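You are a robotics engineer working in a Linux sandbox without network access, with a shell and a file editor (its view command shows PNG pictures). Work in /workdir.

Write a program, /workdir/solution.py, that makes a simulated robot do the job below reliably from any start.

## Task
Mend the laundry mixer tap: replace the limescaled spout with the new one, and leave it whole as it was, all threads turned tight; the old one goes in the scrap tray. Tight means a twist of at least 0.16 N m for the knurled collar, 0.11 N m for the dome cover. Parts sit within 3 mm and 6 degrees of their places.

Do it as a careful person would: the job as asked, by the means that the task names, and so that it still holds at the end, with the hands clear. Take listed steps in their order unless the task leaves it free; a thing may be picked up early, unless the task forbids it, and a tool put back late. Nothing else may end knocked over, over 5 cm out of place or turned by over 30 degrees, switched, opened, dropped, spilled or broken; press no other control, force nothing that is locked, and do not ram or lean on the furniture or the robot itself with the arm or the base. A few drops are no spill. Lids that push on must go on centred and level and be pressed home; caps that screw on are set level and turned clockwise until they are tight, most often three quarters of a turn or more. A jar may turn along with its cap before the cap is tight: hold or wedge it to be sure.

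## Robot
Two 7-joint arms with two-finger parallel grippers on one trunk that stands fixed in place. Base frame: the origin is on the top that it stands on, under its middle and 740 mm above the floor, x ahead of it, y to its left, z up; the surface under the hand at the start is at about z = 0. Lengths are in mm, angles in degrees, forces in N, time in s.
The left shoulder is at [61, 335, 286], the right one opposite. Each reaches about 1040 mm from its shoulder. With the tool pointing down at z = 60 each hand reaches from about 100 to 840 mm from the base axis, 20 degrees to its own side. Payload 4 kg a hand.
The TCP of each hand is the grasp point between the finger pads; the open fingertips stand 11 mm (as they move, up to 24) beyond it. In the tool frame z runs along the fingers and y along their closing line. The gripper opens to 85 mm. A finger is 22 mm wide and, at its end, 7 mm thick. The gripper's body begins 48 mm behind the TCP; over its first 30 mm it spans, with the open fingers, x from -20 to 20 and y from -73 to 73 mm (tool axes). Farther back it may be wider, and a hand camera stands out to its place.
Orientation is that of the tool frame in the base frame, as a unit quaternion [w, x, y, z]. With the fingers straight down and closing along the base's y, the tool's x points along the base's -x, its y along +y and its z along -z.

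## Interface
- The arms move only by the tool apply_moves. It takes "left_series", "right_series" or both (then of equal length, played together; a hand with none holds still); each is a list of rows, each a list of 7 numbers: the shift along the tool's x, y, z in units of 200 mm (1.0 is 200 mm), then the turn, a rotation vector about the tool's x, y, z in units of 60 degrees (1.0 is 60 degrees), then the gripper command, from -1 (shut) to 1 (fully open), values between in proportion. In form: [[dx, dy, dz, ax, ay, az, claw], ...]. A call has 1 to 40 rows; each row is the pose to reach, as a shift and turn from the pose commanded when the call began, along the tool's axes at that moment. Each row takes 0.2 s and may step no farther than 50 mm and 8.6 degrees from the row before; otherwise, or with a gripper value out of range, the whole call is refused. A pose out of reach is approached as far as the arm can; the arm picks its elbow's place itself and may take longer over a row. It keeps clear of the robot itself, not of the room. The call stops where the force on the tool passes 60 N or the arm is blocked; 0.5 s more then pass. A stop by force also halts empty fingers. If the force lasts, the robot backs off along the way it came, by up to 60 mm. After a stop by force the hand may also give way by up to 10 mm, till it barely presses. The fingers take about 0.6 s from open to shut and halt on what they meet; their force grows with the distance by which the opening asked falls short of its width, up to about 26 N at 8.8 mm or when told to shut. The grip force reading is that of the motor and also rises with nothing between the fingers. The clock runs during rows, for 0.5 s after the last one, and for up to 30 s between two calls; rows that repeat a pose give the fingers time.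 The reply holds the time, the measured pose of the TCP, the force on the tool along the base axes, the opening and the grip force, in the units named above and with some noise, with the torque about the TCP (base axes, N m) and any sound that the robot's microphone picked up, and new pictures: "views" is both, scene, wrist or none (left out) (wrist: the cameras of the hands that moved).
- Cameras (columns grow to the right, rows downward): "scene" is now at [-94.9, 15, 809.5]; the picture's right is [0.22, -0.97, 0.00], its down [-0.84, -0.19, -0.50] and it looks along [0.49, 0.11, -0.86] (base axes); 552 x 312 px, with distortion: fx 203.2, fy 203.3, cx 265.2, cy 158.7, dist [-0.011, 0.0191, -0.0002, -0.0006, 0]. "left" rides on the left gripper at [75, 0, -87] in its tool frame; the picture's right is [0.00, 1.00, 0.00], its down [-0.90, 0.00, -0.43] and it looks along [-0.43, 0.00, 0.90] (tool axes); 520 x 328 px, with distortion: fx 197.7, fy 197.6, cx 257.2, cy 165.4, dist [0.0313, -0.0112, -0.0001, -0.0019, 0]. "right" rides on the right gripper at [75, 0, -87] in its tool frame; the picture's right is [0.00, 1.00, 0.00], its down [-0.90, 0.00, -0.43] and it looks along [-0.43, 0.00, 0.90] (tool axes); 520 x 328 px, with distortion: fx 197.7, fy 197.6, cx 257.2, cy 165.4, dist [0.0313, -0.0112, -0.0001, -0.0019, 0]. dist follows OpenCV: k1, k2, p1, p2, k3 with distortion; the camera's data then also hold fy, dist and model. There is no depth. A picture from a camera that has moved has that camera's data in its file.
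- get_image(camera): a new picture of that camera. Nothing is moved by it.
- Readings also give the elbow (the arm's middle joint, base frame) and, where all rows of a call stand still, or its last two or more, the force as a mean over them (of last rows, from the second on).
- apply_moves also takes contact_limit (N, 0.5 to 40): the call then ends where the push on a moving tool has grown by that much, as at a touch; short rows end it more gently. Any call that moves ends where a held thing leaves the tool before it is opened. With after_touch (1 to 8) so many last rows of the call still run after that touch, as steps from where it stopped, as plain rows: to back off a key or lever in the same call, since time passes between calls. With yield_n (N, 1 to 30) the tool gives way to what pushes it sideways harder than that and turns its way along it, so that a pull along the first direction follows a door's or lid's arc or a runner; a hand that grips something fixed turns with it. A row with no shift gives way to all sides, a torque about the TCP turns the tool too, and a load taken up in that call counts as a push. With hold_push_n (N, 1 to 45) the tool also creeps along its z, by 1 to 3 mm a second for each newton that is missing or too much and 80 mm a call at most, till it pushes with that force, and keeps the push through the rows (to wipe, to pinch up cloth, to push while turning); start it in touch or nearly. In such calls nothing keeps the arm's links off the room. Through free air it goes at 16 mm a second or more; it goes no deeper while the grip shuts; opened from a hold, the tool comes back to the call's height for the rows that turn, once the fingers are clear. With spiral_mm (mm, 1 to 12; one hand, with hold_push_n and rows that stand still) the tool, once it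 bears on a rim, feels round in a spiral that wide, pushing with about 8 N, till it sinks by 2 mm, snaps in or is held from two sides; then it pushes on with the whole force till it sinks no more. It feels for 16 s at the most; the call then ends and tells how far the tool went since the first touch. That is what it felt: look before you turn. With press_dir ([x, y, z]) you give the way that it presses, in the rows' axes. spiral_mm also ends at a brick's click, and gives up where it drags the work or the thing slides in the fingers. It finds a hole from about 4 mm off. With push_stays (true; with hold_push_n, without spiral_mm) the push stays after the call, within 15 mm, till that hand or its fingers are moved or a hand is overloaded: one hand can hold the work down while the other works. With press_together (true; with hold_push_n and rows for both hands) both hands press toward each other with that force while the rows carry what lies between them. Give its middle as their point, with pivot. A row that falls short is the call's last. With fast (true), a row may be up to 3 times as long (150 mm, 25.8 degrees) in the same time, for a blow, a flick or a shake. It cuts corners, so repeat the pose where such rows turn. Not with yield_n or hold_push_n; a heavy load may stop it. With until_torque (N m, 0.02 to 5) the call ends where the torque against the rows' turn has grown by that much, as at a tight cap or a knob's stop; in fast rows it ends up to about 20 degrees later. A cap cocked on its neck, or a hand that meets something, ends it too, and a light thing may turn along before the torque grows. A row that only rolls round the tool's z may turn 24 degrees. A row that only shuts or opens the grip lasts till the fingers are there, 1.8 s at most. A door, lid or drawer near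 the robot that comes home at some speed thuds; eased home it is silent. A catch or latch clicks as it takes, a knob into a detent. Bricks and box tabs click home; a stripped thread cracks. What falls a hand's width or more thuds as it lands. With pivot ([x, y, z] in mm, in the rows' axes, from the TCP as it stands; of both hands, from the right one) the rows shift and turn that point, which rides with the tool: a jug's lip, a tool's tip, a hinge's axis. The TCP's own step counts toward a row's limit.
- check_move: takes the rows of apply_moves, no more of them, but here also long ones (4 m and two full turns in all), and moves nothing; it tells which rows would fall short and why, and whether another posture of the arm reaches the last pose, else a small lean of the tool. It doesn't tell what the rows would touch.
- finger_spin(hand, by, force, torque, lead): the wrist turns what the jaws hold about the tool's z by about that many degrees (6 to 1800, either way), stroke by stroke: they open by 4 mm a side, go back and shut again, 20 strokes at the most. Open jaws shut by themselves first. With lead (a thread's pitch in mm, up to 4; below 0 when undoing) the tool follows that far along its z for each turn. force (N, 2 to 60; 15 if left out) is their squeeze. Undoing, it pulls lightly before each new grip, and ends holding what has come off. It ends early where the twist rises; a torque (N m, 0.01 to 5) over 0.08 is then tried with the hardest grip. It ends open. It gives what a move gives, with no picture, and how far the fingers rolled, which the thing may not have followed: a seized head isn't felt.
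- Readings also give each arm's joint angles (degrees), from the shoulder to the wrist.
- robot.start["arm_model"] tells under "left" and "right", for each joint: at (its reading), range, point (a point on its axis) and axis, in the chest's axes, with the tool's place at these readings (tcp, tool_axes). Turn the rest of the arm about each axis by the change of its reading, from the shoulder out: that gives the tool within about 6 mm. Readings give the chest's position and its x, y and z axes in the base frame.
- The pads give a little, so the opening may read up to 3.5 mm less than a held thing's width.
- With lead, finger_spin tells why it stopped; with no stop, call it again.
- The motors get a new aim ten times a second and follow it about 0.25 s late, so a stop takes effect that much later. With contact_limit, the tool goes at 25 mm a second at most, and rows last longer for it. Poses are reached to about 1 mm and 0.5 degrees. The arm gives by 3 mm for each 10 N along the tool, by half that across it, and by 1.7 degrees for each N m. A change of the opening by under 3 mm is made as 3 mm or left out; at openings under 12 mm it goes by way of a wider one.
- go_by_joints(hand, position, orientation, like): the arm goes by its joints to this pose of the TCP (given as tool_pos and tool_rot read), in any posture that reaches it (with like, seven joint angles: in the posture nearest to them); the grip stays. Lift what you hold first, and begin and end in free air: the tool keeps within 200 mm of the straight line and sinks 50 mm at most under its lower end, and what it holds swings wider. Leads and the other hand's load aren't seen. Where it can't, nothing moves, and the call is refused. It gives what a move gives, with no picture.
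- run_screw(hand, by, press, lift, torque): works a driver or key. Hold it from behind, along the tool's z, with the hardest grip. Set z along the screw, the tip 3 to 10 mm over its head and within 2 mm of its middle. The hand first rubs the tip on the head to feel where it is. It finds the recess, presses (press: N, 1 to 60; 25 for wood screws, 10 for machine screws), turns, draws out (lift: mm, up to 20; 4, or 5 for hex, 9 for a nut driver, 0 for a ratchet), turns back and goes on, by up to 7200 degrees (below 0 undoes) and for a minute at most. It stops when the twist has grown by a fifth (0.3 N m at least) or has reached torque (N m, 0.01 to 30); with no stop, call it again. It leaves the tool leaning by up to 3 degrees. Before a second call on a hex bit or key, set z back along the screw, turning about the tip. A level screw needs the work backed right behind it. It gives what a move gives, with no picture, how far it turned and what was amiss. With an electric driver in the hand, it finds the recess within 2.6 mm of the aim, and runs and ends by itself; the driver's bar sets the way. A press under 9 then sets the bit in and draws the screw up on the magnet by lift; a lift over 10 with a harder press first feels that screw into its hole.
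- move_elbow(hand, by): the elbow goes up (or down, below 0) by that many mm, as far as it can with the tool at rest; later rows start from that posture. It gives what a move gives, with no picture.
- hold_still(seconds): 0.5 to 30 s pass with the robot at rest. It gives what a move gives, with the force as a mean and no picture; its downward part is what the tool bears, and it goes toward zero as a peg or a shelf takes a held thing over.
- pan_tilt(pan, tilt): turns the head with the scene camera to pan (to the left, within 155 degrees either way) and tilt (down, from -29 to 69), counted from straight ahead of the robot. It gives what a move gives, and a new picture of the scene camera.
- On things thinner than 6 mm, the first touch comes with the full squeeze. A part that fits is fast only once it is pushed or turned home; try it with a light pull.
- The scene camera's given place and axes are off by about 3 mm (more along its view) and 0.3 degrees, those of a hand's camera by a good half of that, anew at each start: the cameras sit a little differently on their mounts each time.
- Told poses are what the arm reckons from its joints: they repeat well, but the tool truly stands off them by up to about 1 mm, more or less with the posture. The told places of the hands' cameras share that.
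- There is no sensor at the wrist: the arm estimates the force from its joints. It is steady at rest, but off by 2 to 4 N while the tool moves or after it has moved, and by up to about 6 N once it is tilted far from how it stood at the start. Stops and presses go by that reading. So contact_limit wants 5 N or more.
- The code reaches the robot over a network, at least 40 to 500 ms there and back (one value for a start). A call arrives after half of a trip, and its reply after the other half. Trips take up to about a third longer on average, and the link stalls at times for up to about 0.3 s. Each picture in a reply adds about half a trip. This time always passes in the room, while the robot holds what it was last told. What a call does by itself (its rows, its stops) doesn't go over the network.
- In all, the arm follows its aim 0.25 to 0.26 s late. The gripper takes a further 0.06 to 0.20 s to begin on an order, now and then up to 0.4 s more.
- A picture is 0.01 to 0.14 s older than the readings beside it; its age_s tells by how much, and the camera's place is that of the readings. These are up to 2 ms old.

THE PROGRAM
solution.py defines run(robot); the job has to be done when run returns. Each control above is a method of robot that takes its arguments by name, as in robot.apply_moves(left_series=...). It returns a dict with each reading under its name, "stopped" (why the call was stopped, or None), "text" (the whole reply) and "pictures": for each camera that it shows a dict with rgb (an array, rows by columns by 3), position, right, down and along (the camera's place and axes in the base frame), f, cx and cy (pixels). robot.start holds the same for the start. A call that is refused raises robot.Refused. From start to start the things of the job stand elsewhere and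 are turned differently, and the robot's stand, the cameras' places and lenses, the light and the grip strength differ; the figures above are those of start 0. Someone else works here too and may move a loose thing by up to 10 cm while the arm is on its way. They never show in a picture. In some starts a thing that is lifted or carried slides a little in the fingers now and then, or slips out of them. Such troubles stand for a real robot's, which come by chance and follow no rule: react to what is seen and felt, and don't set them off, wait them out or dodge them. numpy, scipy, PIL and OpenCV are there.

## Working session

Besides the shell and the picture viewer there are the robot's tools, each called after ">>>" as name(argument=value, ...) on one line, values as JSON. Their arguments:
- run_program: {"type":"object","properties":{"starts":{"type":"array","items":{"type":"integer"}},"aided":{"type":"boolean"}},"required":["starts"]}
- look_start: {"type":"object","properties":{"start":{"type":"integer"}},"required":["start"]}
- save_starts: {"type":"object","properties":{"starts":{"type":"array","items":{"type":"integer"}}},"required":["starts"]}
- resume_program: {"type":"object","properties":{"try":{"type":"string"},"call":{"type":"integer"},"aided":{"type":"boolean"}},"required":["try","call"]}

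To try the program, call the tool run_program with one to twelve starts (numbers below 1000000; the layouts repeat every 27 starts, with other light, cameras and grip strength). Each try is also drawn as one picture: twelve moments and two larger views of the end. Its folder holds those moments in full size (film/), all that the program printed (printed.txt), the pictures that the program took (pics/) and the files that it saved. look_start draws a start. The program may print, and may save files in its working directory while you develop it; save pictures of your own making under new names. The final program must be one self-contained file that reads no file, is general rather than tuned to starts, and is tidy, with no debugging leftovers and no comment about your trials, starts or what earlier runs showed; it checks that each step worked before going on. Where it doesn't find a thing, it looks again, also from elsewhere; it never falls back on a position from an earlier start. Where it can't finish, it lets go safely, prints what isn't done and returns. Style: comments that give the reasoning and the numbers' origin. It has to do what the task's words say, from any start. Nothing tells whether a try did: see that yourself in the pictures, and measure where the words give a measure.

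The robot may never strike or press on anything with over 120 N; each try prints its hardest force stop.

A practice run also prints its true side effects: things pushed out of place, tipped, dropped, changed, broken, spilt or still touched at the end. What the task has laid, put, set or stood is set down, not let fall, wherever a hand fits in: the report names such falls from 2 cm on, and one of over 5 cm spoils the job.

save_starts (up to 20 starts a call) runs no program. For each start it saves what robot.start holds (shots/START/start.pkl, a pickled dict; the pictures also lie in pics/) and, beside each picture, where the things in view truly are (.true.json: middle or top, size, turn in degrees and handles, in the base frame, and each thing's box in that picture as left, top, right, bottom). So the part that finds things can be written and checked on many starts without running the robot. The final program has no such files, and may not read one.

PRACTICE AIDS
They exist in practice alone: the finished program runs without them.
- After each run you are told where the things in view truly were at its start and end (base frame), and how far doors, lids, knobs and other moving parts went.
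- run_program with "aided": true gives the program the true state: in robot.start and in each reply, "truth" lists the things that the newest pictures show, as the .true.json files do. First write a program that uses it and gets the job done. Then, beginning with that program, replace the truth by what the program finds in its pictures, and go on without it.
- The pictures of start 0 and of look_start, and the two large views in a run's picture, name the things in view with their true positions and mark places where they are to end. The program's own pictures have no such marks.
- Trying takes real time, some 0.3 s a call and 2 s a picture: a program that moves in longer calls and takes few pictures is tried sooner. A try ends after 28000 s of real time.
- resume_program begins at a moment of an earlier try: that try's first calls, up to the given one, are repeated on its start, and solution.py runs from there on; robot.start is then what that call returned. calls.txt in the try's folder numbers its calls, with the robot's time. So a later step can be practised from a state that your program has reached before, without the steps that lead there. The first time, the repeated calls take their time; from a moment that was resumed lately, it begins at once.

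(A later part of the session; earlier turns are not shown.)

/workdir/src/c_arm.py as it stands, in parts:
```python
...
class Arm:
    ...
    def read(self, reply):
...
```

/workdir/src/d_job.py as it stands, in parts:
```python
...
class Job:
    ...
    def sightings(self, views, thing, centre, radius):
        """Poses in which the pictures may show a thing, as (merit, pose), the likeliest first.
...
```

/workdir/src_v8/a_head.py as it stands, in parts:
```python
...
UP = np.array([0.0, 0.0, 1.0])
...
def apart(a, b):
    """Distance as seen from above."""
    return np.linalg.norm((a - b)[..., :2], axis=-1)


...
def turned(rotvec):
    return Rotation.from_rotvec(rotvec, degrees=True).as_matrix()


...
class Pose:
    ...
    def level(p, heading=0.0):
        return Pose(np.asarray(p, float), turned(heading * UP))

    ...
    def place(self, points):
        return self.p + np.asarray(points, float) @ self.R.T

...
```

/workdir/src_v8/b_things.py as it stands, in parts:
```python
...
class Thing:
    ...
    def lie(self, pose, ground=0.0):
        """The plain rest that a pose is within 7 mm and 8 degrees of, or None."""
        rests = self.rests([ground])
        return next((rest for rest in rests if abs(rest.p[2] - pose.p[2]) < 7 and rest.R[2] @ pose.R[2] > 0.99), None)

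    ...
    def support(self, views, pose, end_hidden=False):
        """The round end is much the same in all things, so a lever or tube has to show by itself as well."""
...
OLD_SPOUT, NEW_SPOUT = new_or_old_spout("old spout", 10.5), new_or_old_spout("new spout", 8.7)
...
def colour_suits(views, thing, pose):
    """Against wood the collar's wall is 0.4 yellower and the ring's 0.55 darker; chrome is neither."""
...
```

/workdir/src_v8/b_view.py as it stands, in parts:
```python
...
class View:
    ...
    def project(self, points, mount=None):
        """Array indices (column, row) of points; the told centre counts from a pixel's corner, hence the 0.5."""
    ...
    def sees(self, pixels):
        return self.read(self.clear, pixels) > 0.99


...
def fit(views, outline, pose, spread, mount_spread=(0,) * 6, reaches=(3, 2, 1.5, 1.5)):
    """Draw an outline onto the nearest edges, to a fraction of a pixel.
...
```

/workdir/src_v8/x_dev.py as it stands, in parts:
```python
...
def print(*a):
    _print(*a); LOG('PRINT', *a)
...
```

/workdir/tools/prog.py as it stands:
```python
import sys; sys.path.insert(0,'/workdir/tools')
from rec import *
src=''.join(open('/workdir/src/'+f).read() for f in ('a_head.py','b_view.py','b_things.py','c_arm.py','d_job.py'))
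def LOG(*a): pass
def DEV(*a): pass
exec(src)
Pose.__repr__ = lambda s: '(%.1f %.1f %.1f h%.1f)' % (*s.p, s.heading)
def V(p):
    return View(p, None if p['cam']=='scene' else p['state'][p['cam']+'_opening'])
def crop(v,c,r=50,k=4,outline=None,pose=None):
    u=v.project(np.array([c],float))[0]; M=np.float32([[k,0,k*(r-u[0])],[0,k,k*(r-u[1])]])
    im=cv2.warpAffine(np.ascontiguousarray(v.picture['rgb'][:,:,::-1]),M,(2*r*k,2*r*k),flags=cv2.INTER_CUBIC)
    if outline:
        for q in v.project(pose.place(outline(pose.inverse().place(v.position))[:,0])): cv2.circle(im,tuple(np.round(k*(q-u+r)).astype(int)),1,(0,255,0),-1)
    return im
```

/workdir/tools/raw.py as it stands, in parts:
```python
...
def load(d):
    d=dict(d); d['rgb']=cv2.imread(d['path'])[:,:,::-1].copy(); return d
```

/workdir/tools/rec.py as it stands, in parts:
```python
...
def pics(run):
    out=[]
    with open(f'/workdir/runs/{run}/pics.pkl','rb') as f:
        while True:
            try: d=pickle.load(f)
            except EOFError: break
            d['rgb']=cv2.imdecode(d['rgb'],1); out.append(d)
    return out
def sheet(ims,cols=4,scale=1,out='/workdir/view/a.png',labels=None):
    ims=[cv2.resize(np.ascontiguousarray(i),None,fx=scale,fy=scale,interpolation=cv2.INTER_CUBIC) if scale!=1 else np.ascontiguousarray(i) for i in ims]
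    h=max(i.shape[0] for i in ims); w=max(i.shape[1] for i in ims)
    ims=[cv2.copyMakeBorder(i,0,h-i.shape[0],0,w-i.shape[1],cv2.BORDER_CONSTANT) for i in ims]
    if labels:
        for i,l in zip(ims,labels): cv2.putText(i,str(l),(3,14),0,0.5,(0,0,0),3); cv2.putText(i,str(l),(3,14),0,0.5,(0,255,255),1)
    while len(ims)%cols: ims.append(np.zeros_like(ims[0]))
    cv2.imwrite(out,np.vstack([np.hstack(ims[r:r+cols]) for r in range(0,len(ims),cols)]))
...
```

```bash
cd /workdir; grep -v "^#" runs/045_start200/log.txt | grep -B4 -A200 "PRINT new spout: it slipped" | grep -v "^TROUBLE\|^TIGHT\|^ASTRAY" | cut -c1-130 | awk '!(/^SIGHT.* 170/)' | head -100
```

```text
FITPLATE 0.84 (420.8 -49.9 0.0 h179.8) [ 0.42 -0.2  -0.26 -0.01 -0.03 -0.01]
STEM right 0.97 (421.0 -49.9 0.0 h179.8) [-0.02 -0.19  0.    0.    0.    0.  ]
NADIR new spout 0.64 (513.1 -241.4 20.0 h167.9)
NADIR new spout 0.76 (513.7 -241.3 20.0 h168.3)
PRINT new spout: it slipped out of the fingers
SIGHT new spout 50 0.43 (508.9 -225.9 104.1 h-170.6) t174 | 0.41 (515.9 -242.3 81.3 h178.5) t175 | 0.41 (526.2 -252.7 20.0 h163.4)
SIGHT new spout 50 0.41 (660.4 -457.5 20.0 h101.6) t0 | 0.36 (632.7 -399.5 23.7 h79.3) t90 | 0.35 (598.8 -256.4 20.0 h-79.1) t0 | 
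SIGHT new spout 50 0.46 (511.4 -218.9 20.0 h162.4) t0 | 0.44 (518.0 -238.5 42.8 h170.4) t8 | 0.42 (511.5 -234.2 93.7 h155.8) t169 
SIGHT new spout 50 0.31 (356.1 103.3 20.0 h0.1) t0 | 0.29 (591.2 14.3 20.0 h138.7) t0 | 0.27 (526.2 63.5 4.9 h178.6) t12 | 0.27 (3
SIGHT new spout 50 0.35 (591.8 -469.0 17.7 h113.9) t82 | 0.34 (586.9 -468.9 23.7 h107.0) t90 | 0.34 (624.5 -438.2 23.7 h130.7) t90
SIGHT new spout 50 0.36 (358.2 46.9 4.9 h-100.4) t12 | 0.34 (345.6 12.0 23.7 h-107.8) t90 | 0.33 (365.8 -136.1 54.8 h101.1) t172 |
SIGHT new spout 50 0.29 (475.1 -151.6 4.9 h82.1) t12 | 0.28 (547.5 -75.1 20.0 h104.4) t0 | 0.28 (514.9 90.6 74.0 h-118.9) t86 | 0.
SIGHT new spout 50 0.42 (649.2 -497.9 20.0 h99.6) t0 | 0.40 (649.4 -497.9 20.0 h87.2) t0 | 0.40 (660.3 -512.1 4.9 h106.8) t12 | 0.
SIGHT new spout 50 0.42 (664.3 -507.7 4.9 h102.7) t12 | 0.41 (673.6 -554.3 4.9 h115.7) t12 | 0.40 (668.4 -544.9 54.8 h110.5) t172 
SIGHT new spout 50 0.34 (241.4 49.6 23.7 h124.2) t90 | 0.25 (319.0 25.9 54.8 h123.8) t172 | 0.25 (294.5 12.2 23.7 h137.3) t90 | 0.
SIGHT new spout 50 0.28 (563.4 145.5 20.0 h-158.4) t0 | 0.27 (602.3 55.6 4.9 h145.2) t12 | 0.26 (612.4 65.0 23.7 h129.9) t90 | 0.2
SIGHT new spout 50 0.33 (695.3 629.2 29.2 h-163.5) t80 | 0.27 (660.5 626.2 23.7 h-166.0) t90 | 0.26 (715.7 684.1 21.8 h161.8) t103
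SIGHT new spout 50 0.24 (566.9 629.4 23.7 h-161.7) t90 | 0.24 (421.5 621.7 23.7 h-12.0) t90 | 0.24 (438.5 622.9 23.7 h-12.7) t90 |
SIGHT new spout 50 0.30 (845.4 438.6 20.0 h-95.4) t0 | 0.30 (828.0 472.8 20.0 h-95.7) t0 | 0.30 (828.2 273.1 20.0 h95.8) t0 | 0.29
SIGHT new spout 50 0.26 (561.0 260.0 4.9 h150.8) t12 | 0.24 (567.8 238.1 41.9 h152.4) t29 | 0.22 (552.6 260.6 86.4 h157.0) t173 | 
SIGHT new spout 50 0.29 (293.5 249.4 4.9 h31.8) t12 | 0.29 (404.6 313.8 54.8 h-155.4) t172 | 0.27 (302.7 257.0 54.8 h32.7) t172 | 
FOUND new spout (511.4 -218.9 20.0 h162.4) tilt 0 (0.0 0.0 20.0 h0.0)
TRUE new spout [436.0, -224.0, 71.0] tilt 10 ERR [  1.1  28.6 -12. ] -10
PLAN right 0 0.25 (420.5 -49.9 78.5 h179.8)
NADIR new spout 0.67 (509.6 -235.5 20.0 h169.4)
PRINT new spout: it no longer lies where it was
SIGHT new spout 50 0.49 (518.3 -220.6 20.0 h176.0) t0 | 0.48 (519.0 -220.8 20.0 h165.3) t0 | 0.48 (519.1 -220.7 20.0 h176.1) t0 | 
SIGHT new spout 50 0.39 (645.0 -411.8 54.8 h109.0) t172 | 0.38 (624.6 -404.6 20.0 h85.6) t0 | 0.37 (624.6 -404.5 20.0 h85.6) t0 | 
SIGHT new spout 50 0.47 (511.5 -218.7 20.0 h162.0) t0 | 0.45 (511.6 -219.1 20.0 h161.3) t0 | 0.42 (521.4 -219.6 4.9 h166.6) t12 | 
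SIGHT new spout 50 0.31 (473.8 151.0 20.0 h-50.9) t0 | 0.30 (490.9 153.4 85.8 h-33.9) t175 | 0.30 (486.8 153.2 20.0 h-59.3) t0 | 0
SIGHT new spout 50 0.42 (668.2 -544.9 54.8 h110.3) t172 | 0.40 (663.4 -508.4 4.9 h102.9) t12 | 0.38 (652.3 -548.0 23.7 h76.2) t90 
SIGHT new spout 50 0.42 (662.1 -498.6 54.8 h105.2) t172 | 0.42 (634.4 -396.8 -9.2 h-87.1) t16 | 0.42 (663.9 -508.1 4.9 h100.6) t12
SIGHT new spout 50 0.38 (357.2 47.0 4.9 h-99.9) t12 | 0.35 (336.2 20.0 20.0 h-100.6) t0 | 0.34 (365.9 -135.9 54.8 h100.4) t172 | 0
SIGHT new spout 50 0.30 (181.2 159.3 23.7 h-67.5) t90 | 0.26 (191.1 176.0 41.9 h-82.5) t87 | 0.24 (306.5 33.6 4.9 h115.9) t12 | 0.
SIGHT new spout 50 0.30 (569.1 -28.6 54.8 h71.6) t172 | 0.22 (571.5 -31.5 43.2 h76.3) t167 | 0.22 (569.4 -28.5 54.8 h60.8) t172 | 
SIGHT new spout 50 0.25 (375.6 623.7 23.7 h-13.1) t90 | 0.24 (376.8 669.5 23.7 h15.7) t90 | 0.24 (378.0 624.8 23.7 h-13.9) t90 | 0
SIGHT new spout 50 0.30 (418.5 627.0 23.7 h-14.4) t90 | 0.29 (426.0 627.1 23.7 h-14.4) t90 | 0.29 (438.7 626.8 23.7 h-14.3) t90 | 
SIGHT new spout 50 0.26 (433.1 355.8 110.5 h-68.1) t172 | 0.25 (550.5 248.2 23.7 h115.2) t90 | 0.24 (560.5 259.3 4.9 h150.3) t12 |
SIGHT new spout 50 0.30 (404.0 316.1 54.8 h-154.2) t172 | 0.29 (291.8 243.0 4.9 h33.6) t12 | 0.27 (297.5 253.0 4.9 h40.3) t12 | 0.
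FOUND new spout (518.3 -220.6 20.0 h176.0) tilt 0 (0.0 0.0 20.0 h0.0)
TRUE new spout [436.0, -224.0, 71.0] tilt 10 ERR [  4.5   8.9 -12. ] -10
PLAN right 0 0.25 (420.5 -49.9 78.5 h179.8)
NADIR new spout 0.71 (511.2 -233.6 20.0 h170.8)
PRINT new spout: it no longer lies where it was
SIGHT new spout 50 0.47 (520.0 -220.9 20.0 h176.1) t0 | 0.46 (519.1 -220.8 20.0 h176.0) t0 | 0.45 (518.1 -220.5 20.0 h165.7) t0 | 
SIGHT new spout 50 0.41 (660.3 -458.6 20.0 h101.2) t0 | 0.36 (661.3 -458.3 20.0 h111.3) t0 | 0.36 (633.4 -397.5 23.7 h79.7) t90 | 
SIGHT new spout 50 0.31 (570.4 42.7 20.0 h147.4) t0 | 0.28 (466.8 145.2 87.4 h-23.0) t170 | 0.27 (470.4 221.1 51.3 h-73.0) t4 | 0.
SIGHT new spout 50 0.35 (587.3 -469.9 23.7 h107.1) t90 | 0.34 (623.9 -436.4 23.7 h130.6) t90 | 0.33 (615.6 -331.4 23.7 h-174.4) t9
SIGHT new spout 50 0.42 (673.1 -555.2 4.9 h115.5) t12 | 0.42 (673.1 -555.3 4.9 h115.5) t12 | 0.42 (667.3 -545.9 54.8 h110.4) t172 
SIGHT new spout 50 0.34 (364.3 49.9 4.9 h-102.2) t12 | 0.34 (364.2 -135.5 54.8 h100.5) t172 | 0.33 (335.7 19.7 20.0 h-84.3) t0 | 0
SIGHT new spout 50 0.27 (181.0 159.6 23.7 h-67.5) t90 | 0.24 (325.5 43.7 20.0 h147.8) t0 | 0.24 (190.7 177.5 41.2 h-82.8) t87 | 0.
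SIGHT new spout 50 0.30 (455.5 192.7 4.9 h-40.7) t12 | 0.29 (599.0 51.4 4.9 h154.2) t12 | 0.29 (476.6 142.4 20.0 h-16.2) t0 | 0.29
SIGHT new spout 50 0.33 (694.6 628.0 30.7 h-164.0) t82 | 0.27 (660.1 626.0 23.7 h-166.1) t90 | 0.27 (636.5 668.9 23.7 h161.4) t90 
SIGHT new spout 50 0.26 (560.1 257.8 4.9 h150.6) t12 | 0.26 (561.4 218.2 23.7 h110.9) t90 | 0.25 (552.1 246.5 105.1 h139.9) t158 |
SIGHT new spout 50 0.27 (413.2 342.5 48.7 h-166.4) t88 | 0.26 (386.4 332.8 33.8 h-167.5) t86 | 0.26 (395.1 301.1 3.3 h-160.2) t6 |
FOUND new spout (520.0 -220.9 20.0 h176.1) tilt 0 (0.0 0.0 20.0 h0.0)
TRUE new spout [436.0, -224.0, 71.0] tilt 10 ERR [  6.2   8.4 -12. ] -10
PLAN right 0 0.24 (420.5 -49.9 78.5 h179.8)
NADIR new spout 0.71 (511.3 -233.6 20.0 h170.7)
PRINT new spout: it no longer lies where it was
SIGHT new spout 50 0.49 (521.7 -221.7 20.0 h176.0) t0 | 0.49 (521.0 -221.6 20.0 h176.0) t0 | 0.47 (520.7 -221.7 20.0 h165.2) t0 | 
SIGHT new spout 50 0.44 (664.4 -509.9 4.9 h100.9) t12 | 0.39 (680.4 -542.6 77.1 h110.3) t173 | 0.37 (639.7 -396.7 -9.5 h-88.0) t12
SIGHT new spout 50 0.41 (643.2 -405.3 4.9 h86.5) t12 | 0.38 (663.2 -497.1 54.8 h105.6) t172 | 0.37 (674.0 -492.7 20.0 h102.4) t0 |
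SIGHT new spout 50 0.44 (523.0 -218.4 20.0 h179.9) t0 | 0.42 (521.5 -220.9 20.0 h177.2) t0 | 0.41 (511.7 -234.1 94.2 h150.7) t171 
SIGHT new spout 50 0.28 (545.4 156.6 20.0 h-158.0) t0 | 0.27 (565.8 58.2 20.0 h164.1) t0 | 0.27 (547.1 158.8 20.0 h-157.6) t0 | 0.
SIGHT new spout 50 0.50 (525.2 -226.7 4.9 h167.5) t12 | 0.49 (511.6 -235.4 95.0 h158.2) t169 | 0.44 (514.2 -223.0 54.8 h164.4) t17
SIGHT new spout 50 0.29 (481.8 156.2 20.0 h-19.1) t0 | 0.28 (416.9 73.1 20.0 h5.3) t0 | 0.27 (571.2 18.5 54.8 h156.4) t172 | 0.27 
SIGHT new spout 50 0.42 (668.0 -544.7 54.8 h110.4) t172 | 0.41 (673.8 -554.2 4.9 h115.7) t12 | 0.38 (656.1 -505.3 20.0 h90.7) t0 |
SIGHT new spout 50 0.40 (353.5 45.1 4.9 h-95.1) t12 | 0.36 (366.2 -136.0 54.8 h100.8) t172 | 0.33 (335.6 19.2 20.0 h-84.3) t0 | 0.
SIGHT new spout 50 0.28 (290.8 -12.3 81.2 h132.3) t1 | 0.24 (322.7 8.8 74.3 h93.8) t91 | 0.22 (316.7 18.5 4.9 h117.5) t12 | 0.22 (
SIGHT new spout 50 0.27 (536.8 208.8 20.0 h-71.6) t0 | 0.24 (620.0 -14.9 20.0 h136.8) t0 | 0.24 (464.5 134.2 48.4 h-43.8) t91 | 0.
SIGHT new spout 50 0.32 (694.7 629.0 29.2 h-163.6) t80 | 0.28 (630.2 669.7 23.7 h161.7) t90 | 0.27 (692.9 628.7 23.7 h-162.3) t90 
SIGHT new spout 50 0.28 (419.9 626.8 23.7 h-14.3) t90 | 0.28 (481.1 626.9 23.7 h-14.4) t90 | 0.28 (664.5 673.5 23.7 h158.3) t90 | 
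SIGHT new spout 50 0.23 (552.1 251.1 82.0 h154.5) t175 | 0.23 (560.8 256.9 4.9 h145.9) t12 | 0.23 (434.5 355.1 108.9 h-67.4) t173 
SIGHT new spout 50 0.28 (304.3 248.9 4.9 h33.5) t12 | 0.25 (410.4 342.7 48.0 h-165.6) t88 | 0.24 (374.6 340.8 108.1 h-131.9) t171 
FOUND new spout (525.2 -226.7 4.9 h167.5) tilt 12 (0.0 0.0 4.9 h0.0)
TRUE new spout [436.0, -224.0, 71.0] tilt 10 ERR [  6.8  15.6 -44.2] 2
PINCH right -54.0 (454.9 -211.1 43.7 h-12.5) [0. 0. 0.]
PRINT new spout: the fingers did not find it
SIGHT new spout 50 0.39 (517.8 -235.8 54.8 h155.5) t172 | 0.39 (522.3 -205.3 77.2 h165.2) t91 | 0.38 (513.0 -242.8 69.6 h156.9) t1
SIGHT new spout 50 0.39 (524.4 -206.7 23.7 h163.5) t90 | 0.38 (511.4 -243.5 20.0 h170.7) t0 | 0.38 (511.4 -243.5 20.0 h170.3) t0 |
SIGHT new spout 50 0.41 (659.8 -457.0 20.0 h101.1) t0 | 0.39 (660.6 -458.2 20.0 h101.4) t0 | 0.38 (659.1 -458.8 20.0 h96.8) t0 | 0
SIGHT new spout 50 0.29 (625.9 75.0 23.7 h128.0) t90 | 0.28 (466.9 145.2 87.7 h-21.9) t169 | 0.28 (583.3 32.1 49.5 h158.0) t90 | 0
SIGHT new spout 50 0.28 (513.8 81.0 54.8 h-86.5) t172 | 0.28 (510.5 -89.0 23.7 h67.4) t90 | 0.27 (456.4 -123.3 131.7 h93.4) t25 | 
SIGHT new spout 50 0.30 (426.8 -37.0 150.2 h-40.5) t8 | 0.29 (506.0 -3.9 107.1 h-117.4) t93 | 0.29 (479.9 -185.4 4.9 h80.2) t12 | 
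SIGHT new spout 50 0.44 (668.4 -545.0 54.8 h110.7) t172 | 0.40 (673.8 -554.5 4.9 h115.8) t12 | 0.39 (669.2 -505.8 4.9 h114.4) t12 
SIGHT new spout 50 0.35 (363.4 49.0 4.9 h-102.3) t12 | 0.34 (355.5 37.0 54.8 h-103.6) t172 | 0.34 (365.9 -135.8 54.8 h101.2) t172 
SIGHT new spout 50 0.39 (349.3 44.0 4.9 h-90.3) t12 | 0.38 (350.5 33.0 54.8 h-94.8) t172 | 0.35 (337.9 44.6 20.0 h-100.5) t0 | 0.3
SIGHT new spout 50 0.25 (289.7 -12.4 81.5 h132.9) t1 | 0.24 (303.9 14.7 88.0 h117.1) t170 | 0.22 (323.3 9.2 73.2 h93.9) t91 | 0.21
SIGHT new spout 50 0.26 (554.5 242.4 23.7 h114.9) t90 | 0.26 (432.6 356.0 112.2 h-68.1) t173 | 0.25 (560.4 259.5 4.9 h150.5) t12 |
SIGHT new spout 50 0.34 (694.1 628.7 30.0 h-163.7) t81 | 0.26 (658.9 625.6 23.7 h-166.1) t90 | 0.26 (634.2 670.1 23.7 h164.8) t90 
SIGHT new spout 50 0.29 (439.3 626.9 23.7 h-14.4) t90 | 0.29 (416.4 626.7 23.7 h-14.2) t90 | 0.29 (417.4 627.0 23.7 h-14.4) t90 | 
SIGHT new spout 50 0.30 (292.8 243.1 4.9 h33.9) t12 | 0.28 (413.7 339.0 43.5 h-167.6) t81 | 0.27 (392.7 299.0 2.3 h-160.5) t7 | 0.
FOUND new spout (517.8 -235.8 54.8 h155.5) tilt 172 (0.0 0.0 54.8 h0.0)
TRUE new spout [434.0, -232.0, 59.0] tilt 0 ERR [  8.6  30.4 -32. ] 172
PINCH left -101.0 (428.6 -195.3 30.3 h-24.5) [  0. -12.   0.]
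PRINT new spout: the fingers did not find it
SIGHT new spout 50 0.37 (503.9 -242.3 20.0 h-172.5) t0 | 0.35 (505.6 -282.9 79.9 h-176.5) t97 | 0.34 (509.5 -252.1 54.8 h-173.4) t
SIGHT new spout 50 0.39 (660.3 -458.5 20.0 h101.1) t0 | 0.35 (633.1 -396.7 23.7 h79.6) t90 | 0.34 (661.2 -458.3 20.0 h114.2) t0 | 
SIGHT new spout 50 0.28 (467.6 145.0 88.1 h-21.8) t170 | 0.27 (465.2 141.3 89.0 h-25.0) t174 | 0.27 (602.3 90.6 54.8 h158.9) t172 
```

```bash
cd /workdir && grep -n "close_looks\|FOUND\|slipped" runs/045_start200/log.txt | grep "pic\|FOUND\|PRINT" | awk '{print $1,$2}' | head -8 | tr '\n' ' '; tools/at 045_start200 "PRINT new spout: it slipped" 3 0 260 | head -5; cat > /tmp/a.py <<'E'
exec(open('/workdir/tools/prog.py').read())
P=pics('045_start200')
c=np.array([450,-228,60.])
sel=[p for p in P if 'close_looks' in p['where'] and p['cam']!='scene']
def near(p):
    v=V(p); u=v.project(c[None])[0]; return v.sees(u[None])[0] and apart(v.position,c)<230
sel=[p for p in sel if near(p)]
print([(p['n'],[ (t['centre'],t['tilt']) for t in p['truth'] if t['name']=='new spout']) for p in sel][::4])
A=sel[:4]+[p for p in sel if any(t['name']=='new spout' and t['tilt']<2 and t['centre'][2]==59 for t in p['truth'])][:4]
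sheet([crop(V(p),c,80,2) for p in A],4,1,labels=[p['n'] for p in A])
E
python /tmp/a.py
```

```text
245:PRINT new 261:#232 pic 265:#236 pic 269:#240 pic 273:#244 pic 297:#265 pic 299:#267 pic 301:#269 pic #216 t471 r move<lower<take<take_spout p 451.0 -228.3 69.1 h -11.8 tl 0.0 0.2 F -1.7 -1.0 1.5 Mz 0.24 w 50.0 g 0 
#217 t472 r jaws<grasp<take<take_spout p 451.0 -228.4 69.5 h -11.8 tl 0.1 0.2 F -2.1 -0.7 1.6 Mz 0.25 w 20.6 g 28 
#218 t477 r move<lift<take_spout<fit_spout p 451.0 -228.2 149.7 h -11.8 tl 0.1 0.2 F -1.3 -2.4 2.4 Mz 0.17 w 0.0 g 23 stopped in row 21 (right hand): the held thing left the tool
PRINT new spout: it slipped out of the fingers
[(232, [([436.0, -224.0, 71.0], 10)]), (272, [([436.0, -224.0, 71.0], 10)]), (336, [([436.0, -224.0, 71.0], 10)]), (379, [([436.0, -224.0, 71.0], 10)]), (684, [([436.0, -224.0, 71.0], 10)]), (723, [([436.0, -224.0, 71.0], 10)]), (837, [([436.0, -224.0, 71.0], 10)]), (1046, [([436.0, -224.0, 71.0], 10)]), (1164, [([436.0, -224.0, 71.0], 10)]), (1388, [([436.0, -224.0, 71.0], 10)]), (1442, [([436.0, -224.0, 71.0], 10)]), (1579, [([436.0, -224.0, 71.0], 10)]), (1785, [([434.0, -232.0, 59.0], 0)]), (1812, [([434.0, -232.0, 59.0], 0)]), (1942, [([434.0, -232.0, 59.0], 0)]), (2136, [([429.0, -244.0, 47.0], 12)]), (2217, [([429.0, -244.0, 47.0], 12)]), (2503, [([347.0, -57.0, 96.0], 71)])]
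```

View /workdir/view/a.png

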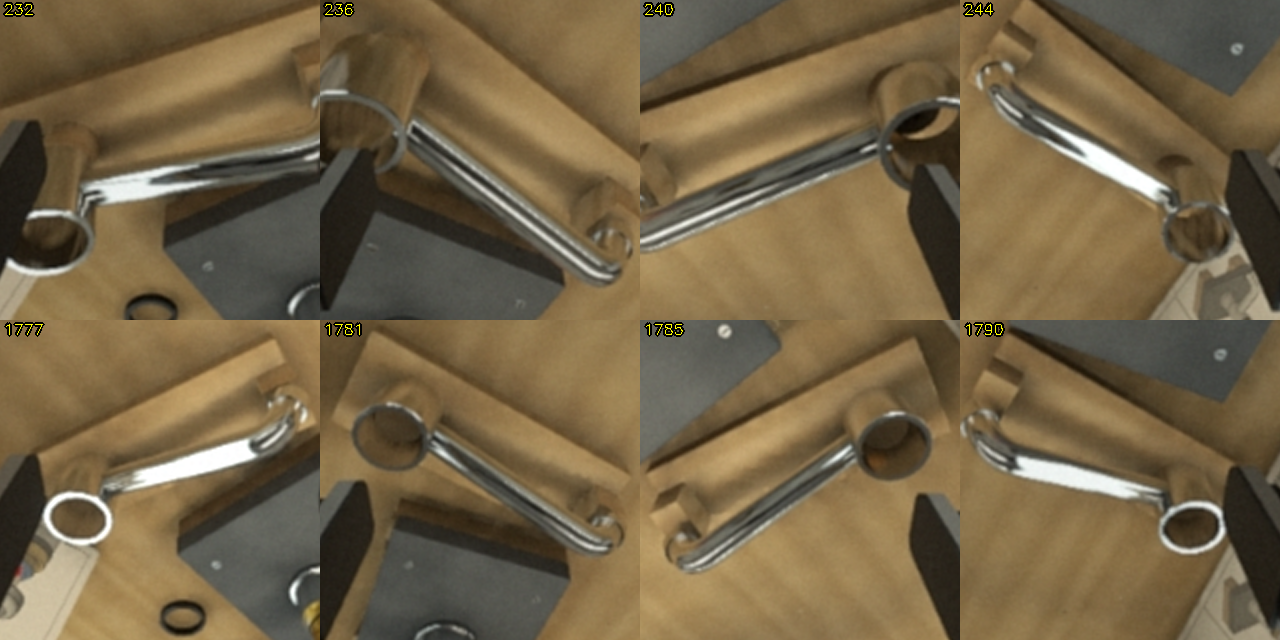

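```bash
cd /workdir && cat > /tmp/j200.py <<'E'
exec(open('/workdir/tools/cs.py').read())
P={p['n']:p for p in pics('045_start200') if p['n']<260 or 1770<p['n']<1800 or 2130<p['n']<2160 or p['n']>2400}
pickle.dump(P,open('/tmp/p200.pkl','wb'))
E
python /tmp/j200.py; cat > /tmp/j200.py <<'E'
exec(open('/workdir/tools/cs.py').read())
P=pickle.load(open('/tmp/p200.pkl','rb'))
def vs(*ns): return [V(P[n]) for n in ns]
j=Job.__new__(Job); j.tap=Pose.level([420.5,-50,0],180); j.before=[V(p) for p in P.values() if 'circle<survey' in p['where']]
j.tray=Pose.level([366,188,4],28); j.stand=Pose.level([513.7,-241.3,20],168.3); j.laid={}; j.misses=[]; j.clutter=None
class A: pass
j.arms=[A(),A()]
for a,s in zip(j.arms,(1,-1)): a.shoulder=np.array([61,335*s,286.])
def LOG(*a): print(*a)
E
cp /tmp/j200.py /tmp/a.py; cat >> /tmp/a.py <<'E'
th=NEW_SPOUT
for ns,mid,tilt in (((232,236,240,244),(436,-224,71),10),((1777,1781,1785,1790),(434,-232,59),0)):
    V_=vs(*ns); t=[t for t in P[ns[0]]['truth'] if t['name']=='new spout'][0]
    R=turned((t['yaw']-90)*UP)@turned([0,t['tilt'],0]); T=Pose(np.array(t['centre'])-R@[78,0,39],R)
    F,s,_=fit(V_,th.outline,T,[4,4,6,7,7,4],reaches=(5,4,3,2,1.5,1.5))
    print('true',T,'fit',F,round(F.tilt),round(s,2),'support',th.support(V_,F),'before',th.support(j.before,F), 'lie',th.lie(F),'col',colour_suits(V_,th,F))
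    for far in (False,True):
        def piece(eye):
            samples = th.outline(eye); return samples[(apart(samples[:, 0], 0) > 26) == far]
        print('  far',far,[round(fit([v],piece,F,[1,1,1,0,0,0],reaches=(2,1.5))[1],2) for v in V_], round(fit(V_,piece,F,[1,1,1,0,0,0],reaches=(2,1.5))[1],2))
    f=j.sightings(V_,th,T.place(th.middle)*[1,1,0],50)
    if tilt: ims=[crop(v,T.place([70,0,40]),90,2,th.outline,F) for v in V_]+[crop(v,T.place([70,0,40]),90,2,th.outline,f[0][1]) for v in V_]
sheet(ims,4,0.9)
E
python /tmp/a.py
```

```text
true (518.6 -237.1 46.1 h171.0) fit (517.8 -239.5 40.8 h170.3) 9 0.61 support 0.5609491467475891 before 0.4406870901584625 lie None col True
  far False [0.83, 0.73, 0.69, 0.54] 0.68
  far True [0.46, 0.61, 0.77, 0.66] 0.56
SIGHT new spout 50 0.43 (526.7 -256.6 4.9 h175.7) t12 | 0.42 (519.5 -249.4 20.0 h164.2) t0 | 0.42 (524.8 -244.1 30.2 h169.8) t9 | 0.42 (519.4 -249.4 20.0 h164.2) t0
true (511.2 -242.9 20.0 h172.0) fit (511.3 -240.8 15.3 h170.4) 3 0.62 support 0.582571804523468 before 0.4631286561489105 lie (0.0 0.0 20.0 h0.0) col True
  far False [0.93, 0.63, 0.5, 0.7] 0.68
  far True [0.4, 0.67, 0.67, 0.71] 0.58
SIGHT new spout 50 0.65 (511.9 -242.0 20.0 h170.9) t0 | 0.65 (512.2 -242.0 20.0 h170.9) t0 | 0.64 (511.9 -242.0 20.0 h170.9) t0 | 0.49 (517.4 -235.9 54.8 h156.1) t172
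```

View /workdir/view/a.png

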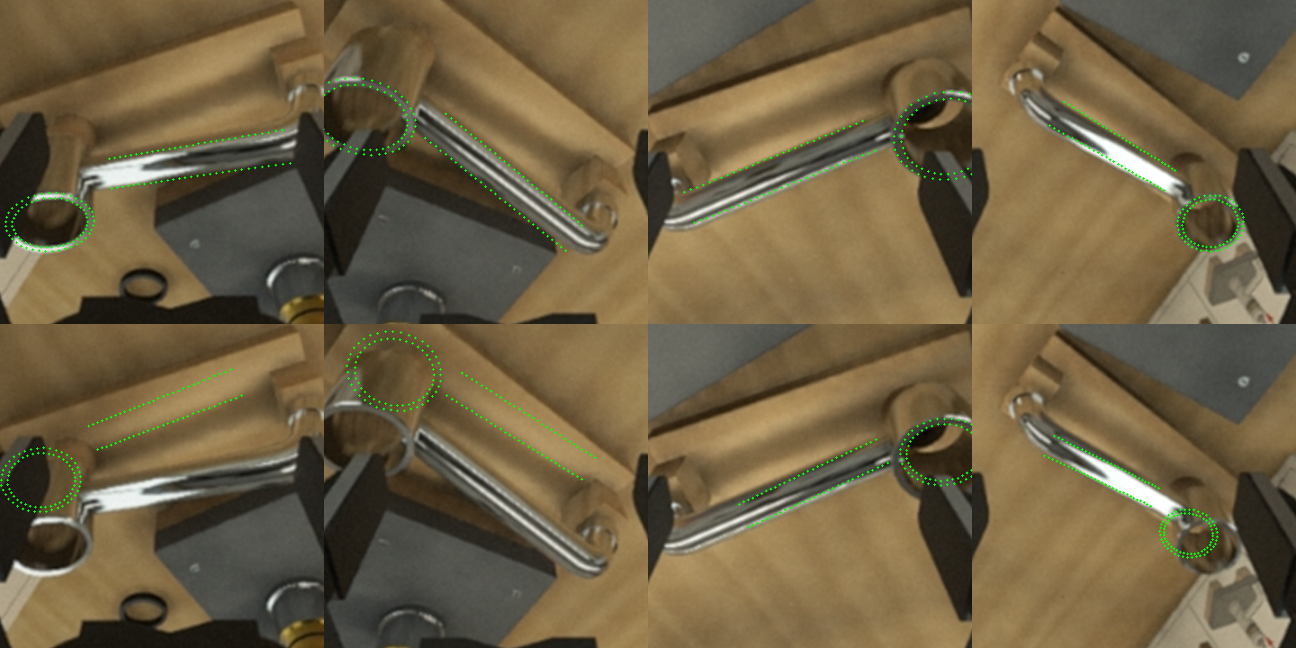

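```bash
cd /workdir && grep -v "^#" runs/045_start200/log.txt | grep -v "^TROUBLE\|^TIGHT\|^ASTRAY\|^SIGHT" | cut -c1-130 | grep -A34 "PINCH left -101" ; echo; echo SLEEVE; grep -h "^SLEEVE" runs/03[6-9]*/log.txt runs/04[045]*/log.txt | awk '{print $2}' | sort -n | tr '\n' ' '; echo; echo spout gaps; for f in runs/03[6-9]*/log.txt runs/04[045]*/log.txt; do grep -v "^#" $f | awk '/^SLEEVE/{s=1} s&&/^SEAT/{g=$2} s&&/^(NADIR|STEM|PRINT|FITPLATE)/{printf "%s ", g; s=0}'; done | tr ' ' '\n' | sort -n | tr '\n' ' '; echo; echo TURN;  grep -h "^TURN" runs/03[6-9]*/log.txt runs/04[045]*/log.txt | awk '{print $2}' | sort -n | head -40 | tr '\n' ' '
```

```text
PINCH left -101.0 (428.6 -195.3 30.3 h-24.5) [  0. -12.   0.]
PRINT new spout: the fingers did not find it
FOUND new spout (503.9 -242.3 20.0 h-172.5) tilt 0 (0.0 0.0 20.0 h0.0)
TRUE new spout [429.0, -244.0, 47.0] tilt 12 ERR [-2.5 -8.5 12. ] -12
PLAN right 0 0.34 (420.5 -49.9 78.5 h179.8)
NADIR new spout 0.78 (504.9 -241.6 20.0 h-178.7)
NADIR new spout 0.68 (504.8 -241.6 20.0 h-179.1)
SLEEVE 0.66 [ 1.2 -1.  -2.3]
BORE 0.4 [2.1 7.3 1.3]
TRUE new spout [ 10.4  -1.  185.1] turn 0.0 tilt 12
SEAT 42.9 [-4.4  2.1  1.6]
SEAT 28.5 [-4.6  3.4  0.9]
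SEAT -2.3 [-5.8  0.6 -2. ]
NADIR glide ring 0.9 (580.2 -40.4 0.1 h-120.0)
NADIR glide ring 0.15 (544.4 -4.8 0.1 h-120.0)
PRINT glide ring: it no longer lies where it was
FOUND glide ring (513.1 -37.1 0.0 h-134.9) tilt 0 (0.0 0.0 0.0 h0.0)
TRUE glide ring [513.0, -37.0, 4.0] tilt 0 ERR [ 0.1 -0.1 -0. ] 0
PINCH left -21.0 (517.6 -15.4 16.6 h-4.9) [ -0. -12.  -0.]
PRINT glide ring: it slipped out of the fingers
FOUND glide ring (632.7 294.7 0.0 h-89.7) tilt 0 (0.0 0.0 0.0 h0.0)
TRUE glide ring [633.0, 294.0, 4.0] tilt 0 ERR [-0.3  0.7  0. ] 0
NADIR glide ring 0.9 (632.5 294.4 0.0 h-89.7)
NADIR glide ring 0.92 (632.2 294.6 0.0 h-89.7)
TRUE glide ring [  0.   0. 197.] turn -67.0 tilt 0
SEAT 48.7 [-1.7 -0.3 -0.1]
SEAT -7.2 [-4.1  1.   0. ]
NADIR collar 0.91 (560.9 280.3 0.1 h-90.0)
NADIR collar 0.77 (560.4 280.3 0.1 h-90.0)
TRUE knurled collar [  0.   0. 199.] turn 148.0 tilt 0
SEAT -0.6 [-1.3 -1.1 -1.8]
NADIR dome cover 0.82 (610.6 190.1 0.0 h-90.0)
NADIR dome cover 0.77 (610.3 190.6 0.0 h-90.0)
TRUE dome cover [  0.  -1. 198.] turn 133.0 tilt 0
SEAT 0.9 [-2.5 -0.1 -0.2]

SLEEVE
0.66 0.66 0.66 0.7 0.71 0.71 0.71 0.73 0.73 0.74 0.74 0.74 0.74 0.74 0.75 0.75 0.75 0.75 0.76 0.76 0.76 0.77 0.77 0.78 0.78 0.78 0.78 0.78 0.78 0.78 0.78 0.78 0.78 0.78 0.79 0.79 0.79 0.79 0.79 0.79 0.79 0.79 0.79 0.8 0.8 0.8 0.8 0.8 0.8 0.8 0.8 0.8 0.81 0.81 0.81 0.81 0.82 0.82 0.82 0.82 0.82 0.82 0.82 0.83 0.83 0.83 0.83 0.83 0.83 0.84 0.84 0.84 0.85 0.85 0.86 0.86 0.87 0.87 0.88 
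spout gaps
-2.3 -1.7 -1.1 -1.0 -1.0 -0.9 -0.9 -0.9 -0.9 -0.8 -0.8 -0.8 -0.7 -0.7 -0.7 -0.7 -0.7 -0.7 -0.6 -0.6 -0.6 -0.6 -0.6 -0.6 -0.6 -0.6 -0.5 -0.5 -0.5 -0.5 -0.5 -0.5 -0.5 -0.4 -0.4 -0.4 -0.4 -0.4 -0.4 -0.3 -0.3 -0.3 -0.3 -0.3 -0.2 -0.2 -0.2 -0.2 -0.2 -0.1 -0.1 -0.1 -0.1 -0.1 -0.1 -0.1  -0.0 -0.0 0.0 0.0 0.1 0.2 0.2 0.2 0.2 0.2 0.3 0.3 0.3 0.3 0.4 0.4 0.4 0.5 0.7 0.7 0.7 29.8 
TURN
0.17 0.18 0.18 0.18 0.18 0.19 0.19 0.19 0.19 0.19 0.86 0.86 0.87 0.87 0.87 0.87 0.88 0.88 0.88 0.88 0.88 0.88 0.88 0.88 0.88 0.88 0.89 0.89 0.89 0.89 0.89 0.89 0.89 0.89 0.89 0.89 0.89 0.89 0.9 0.9 
```

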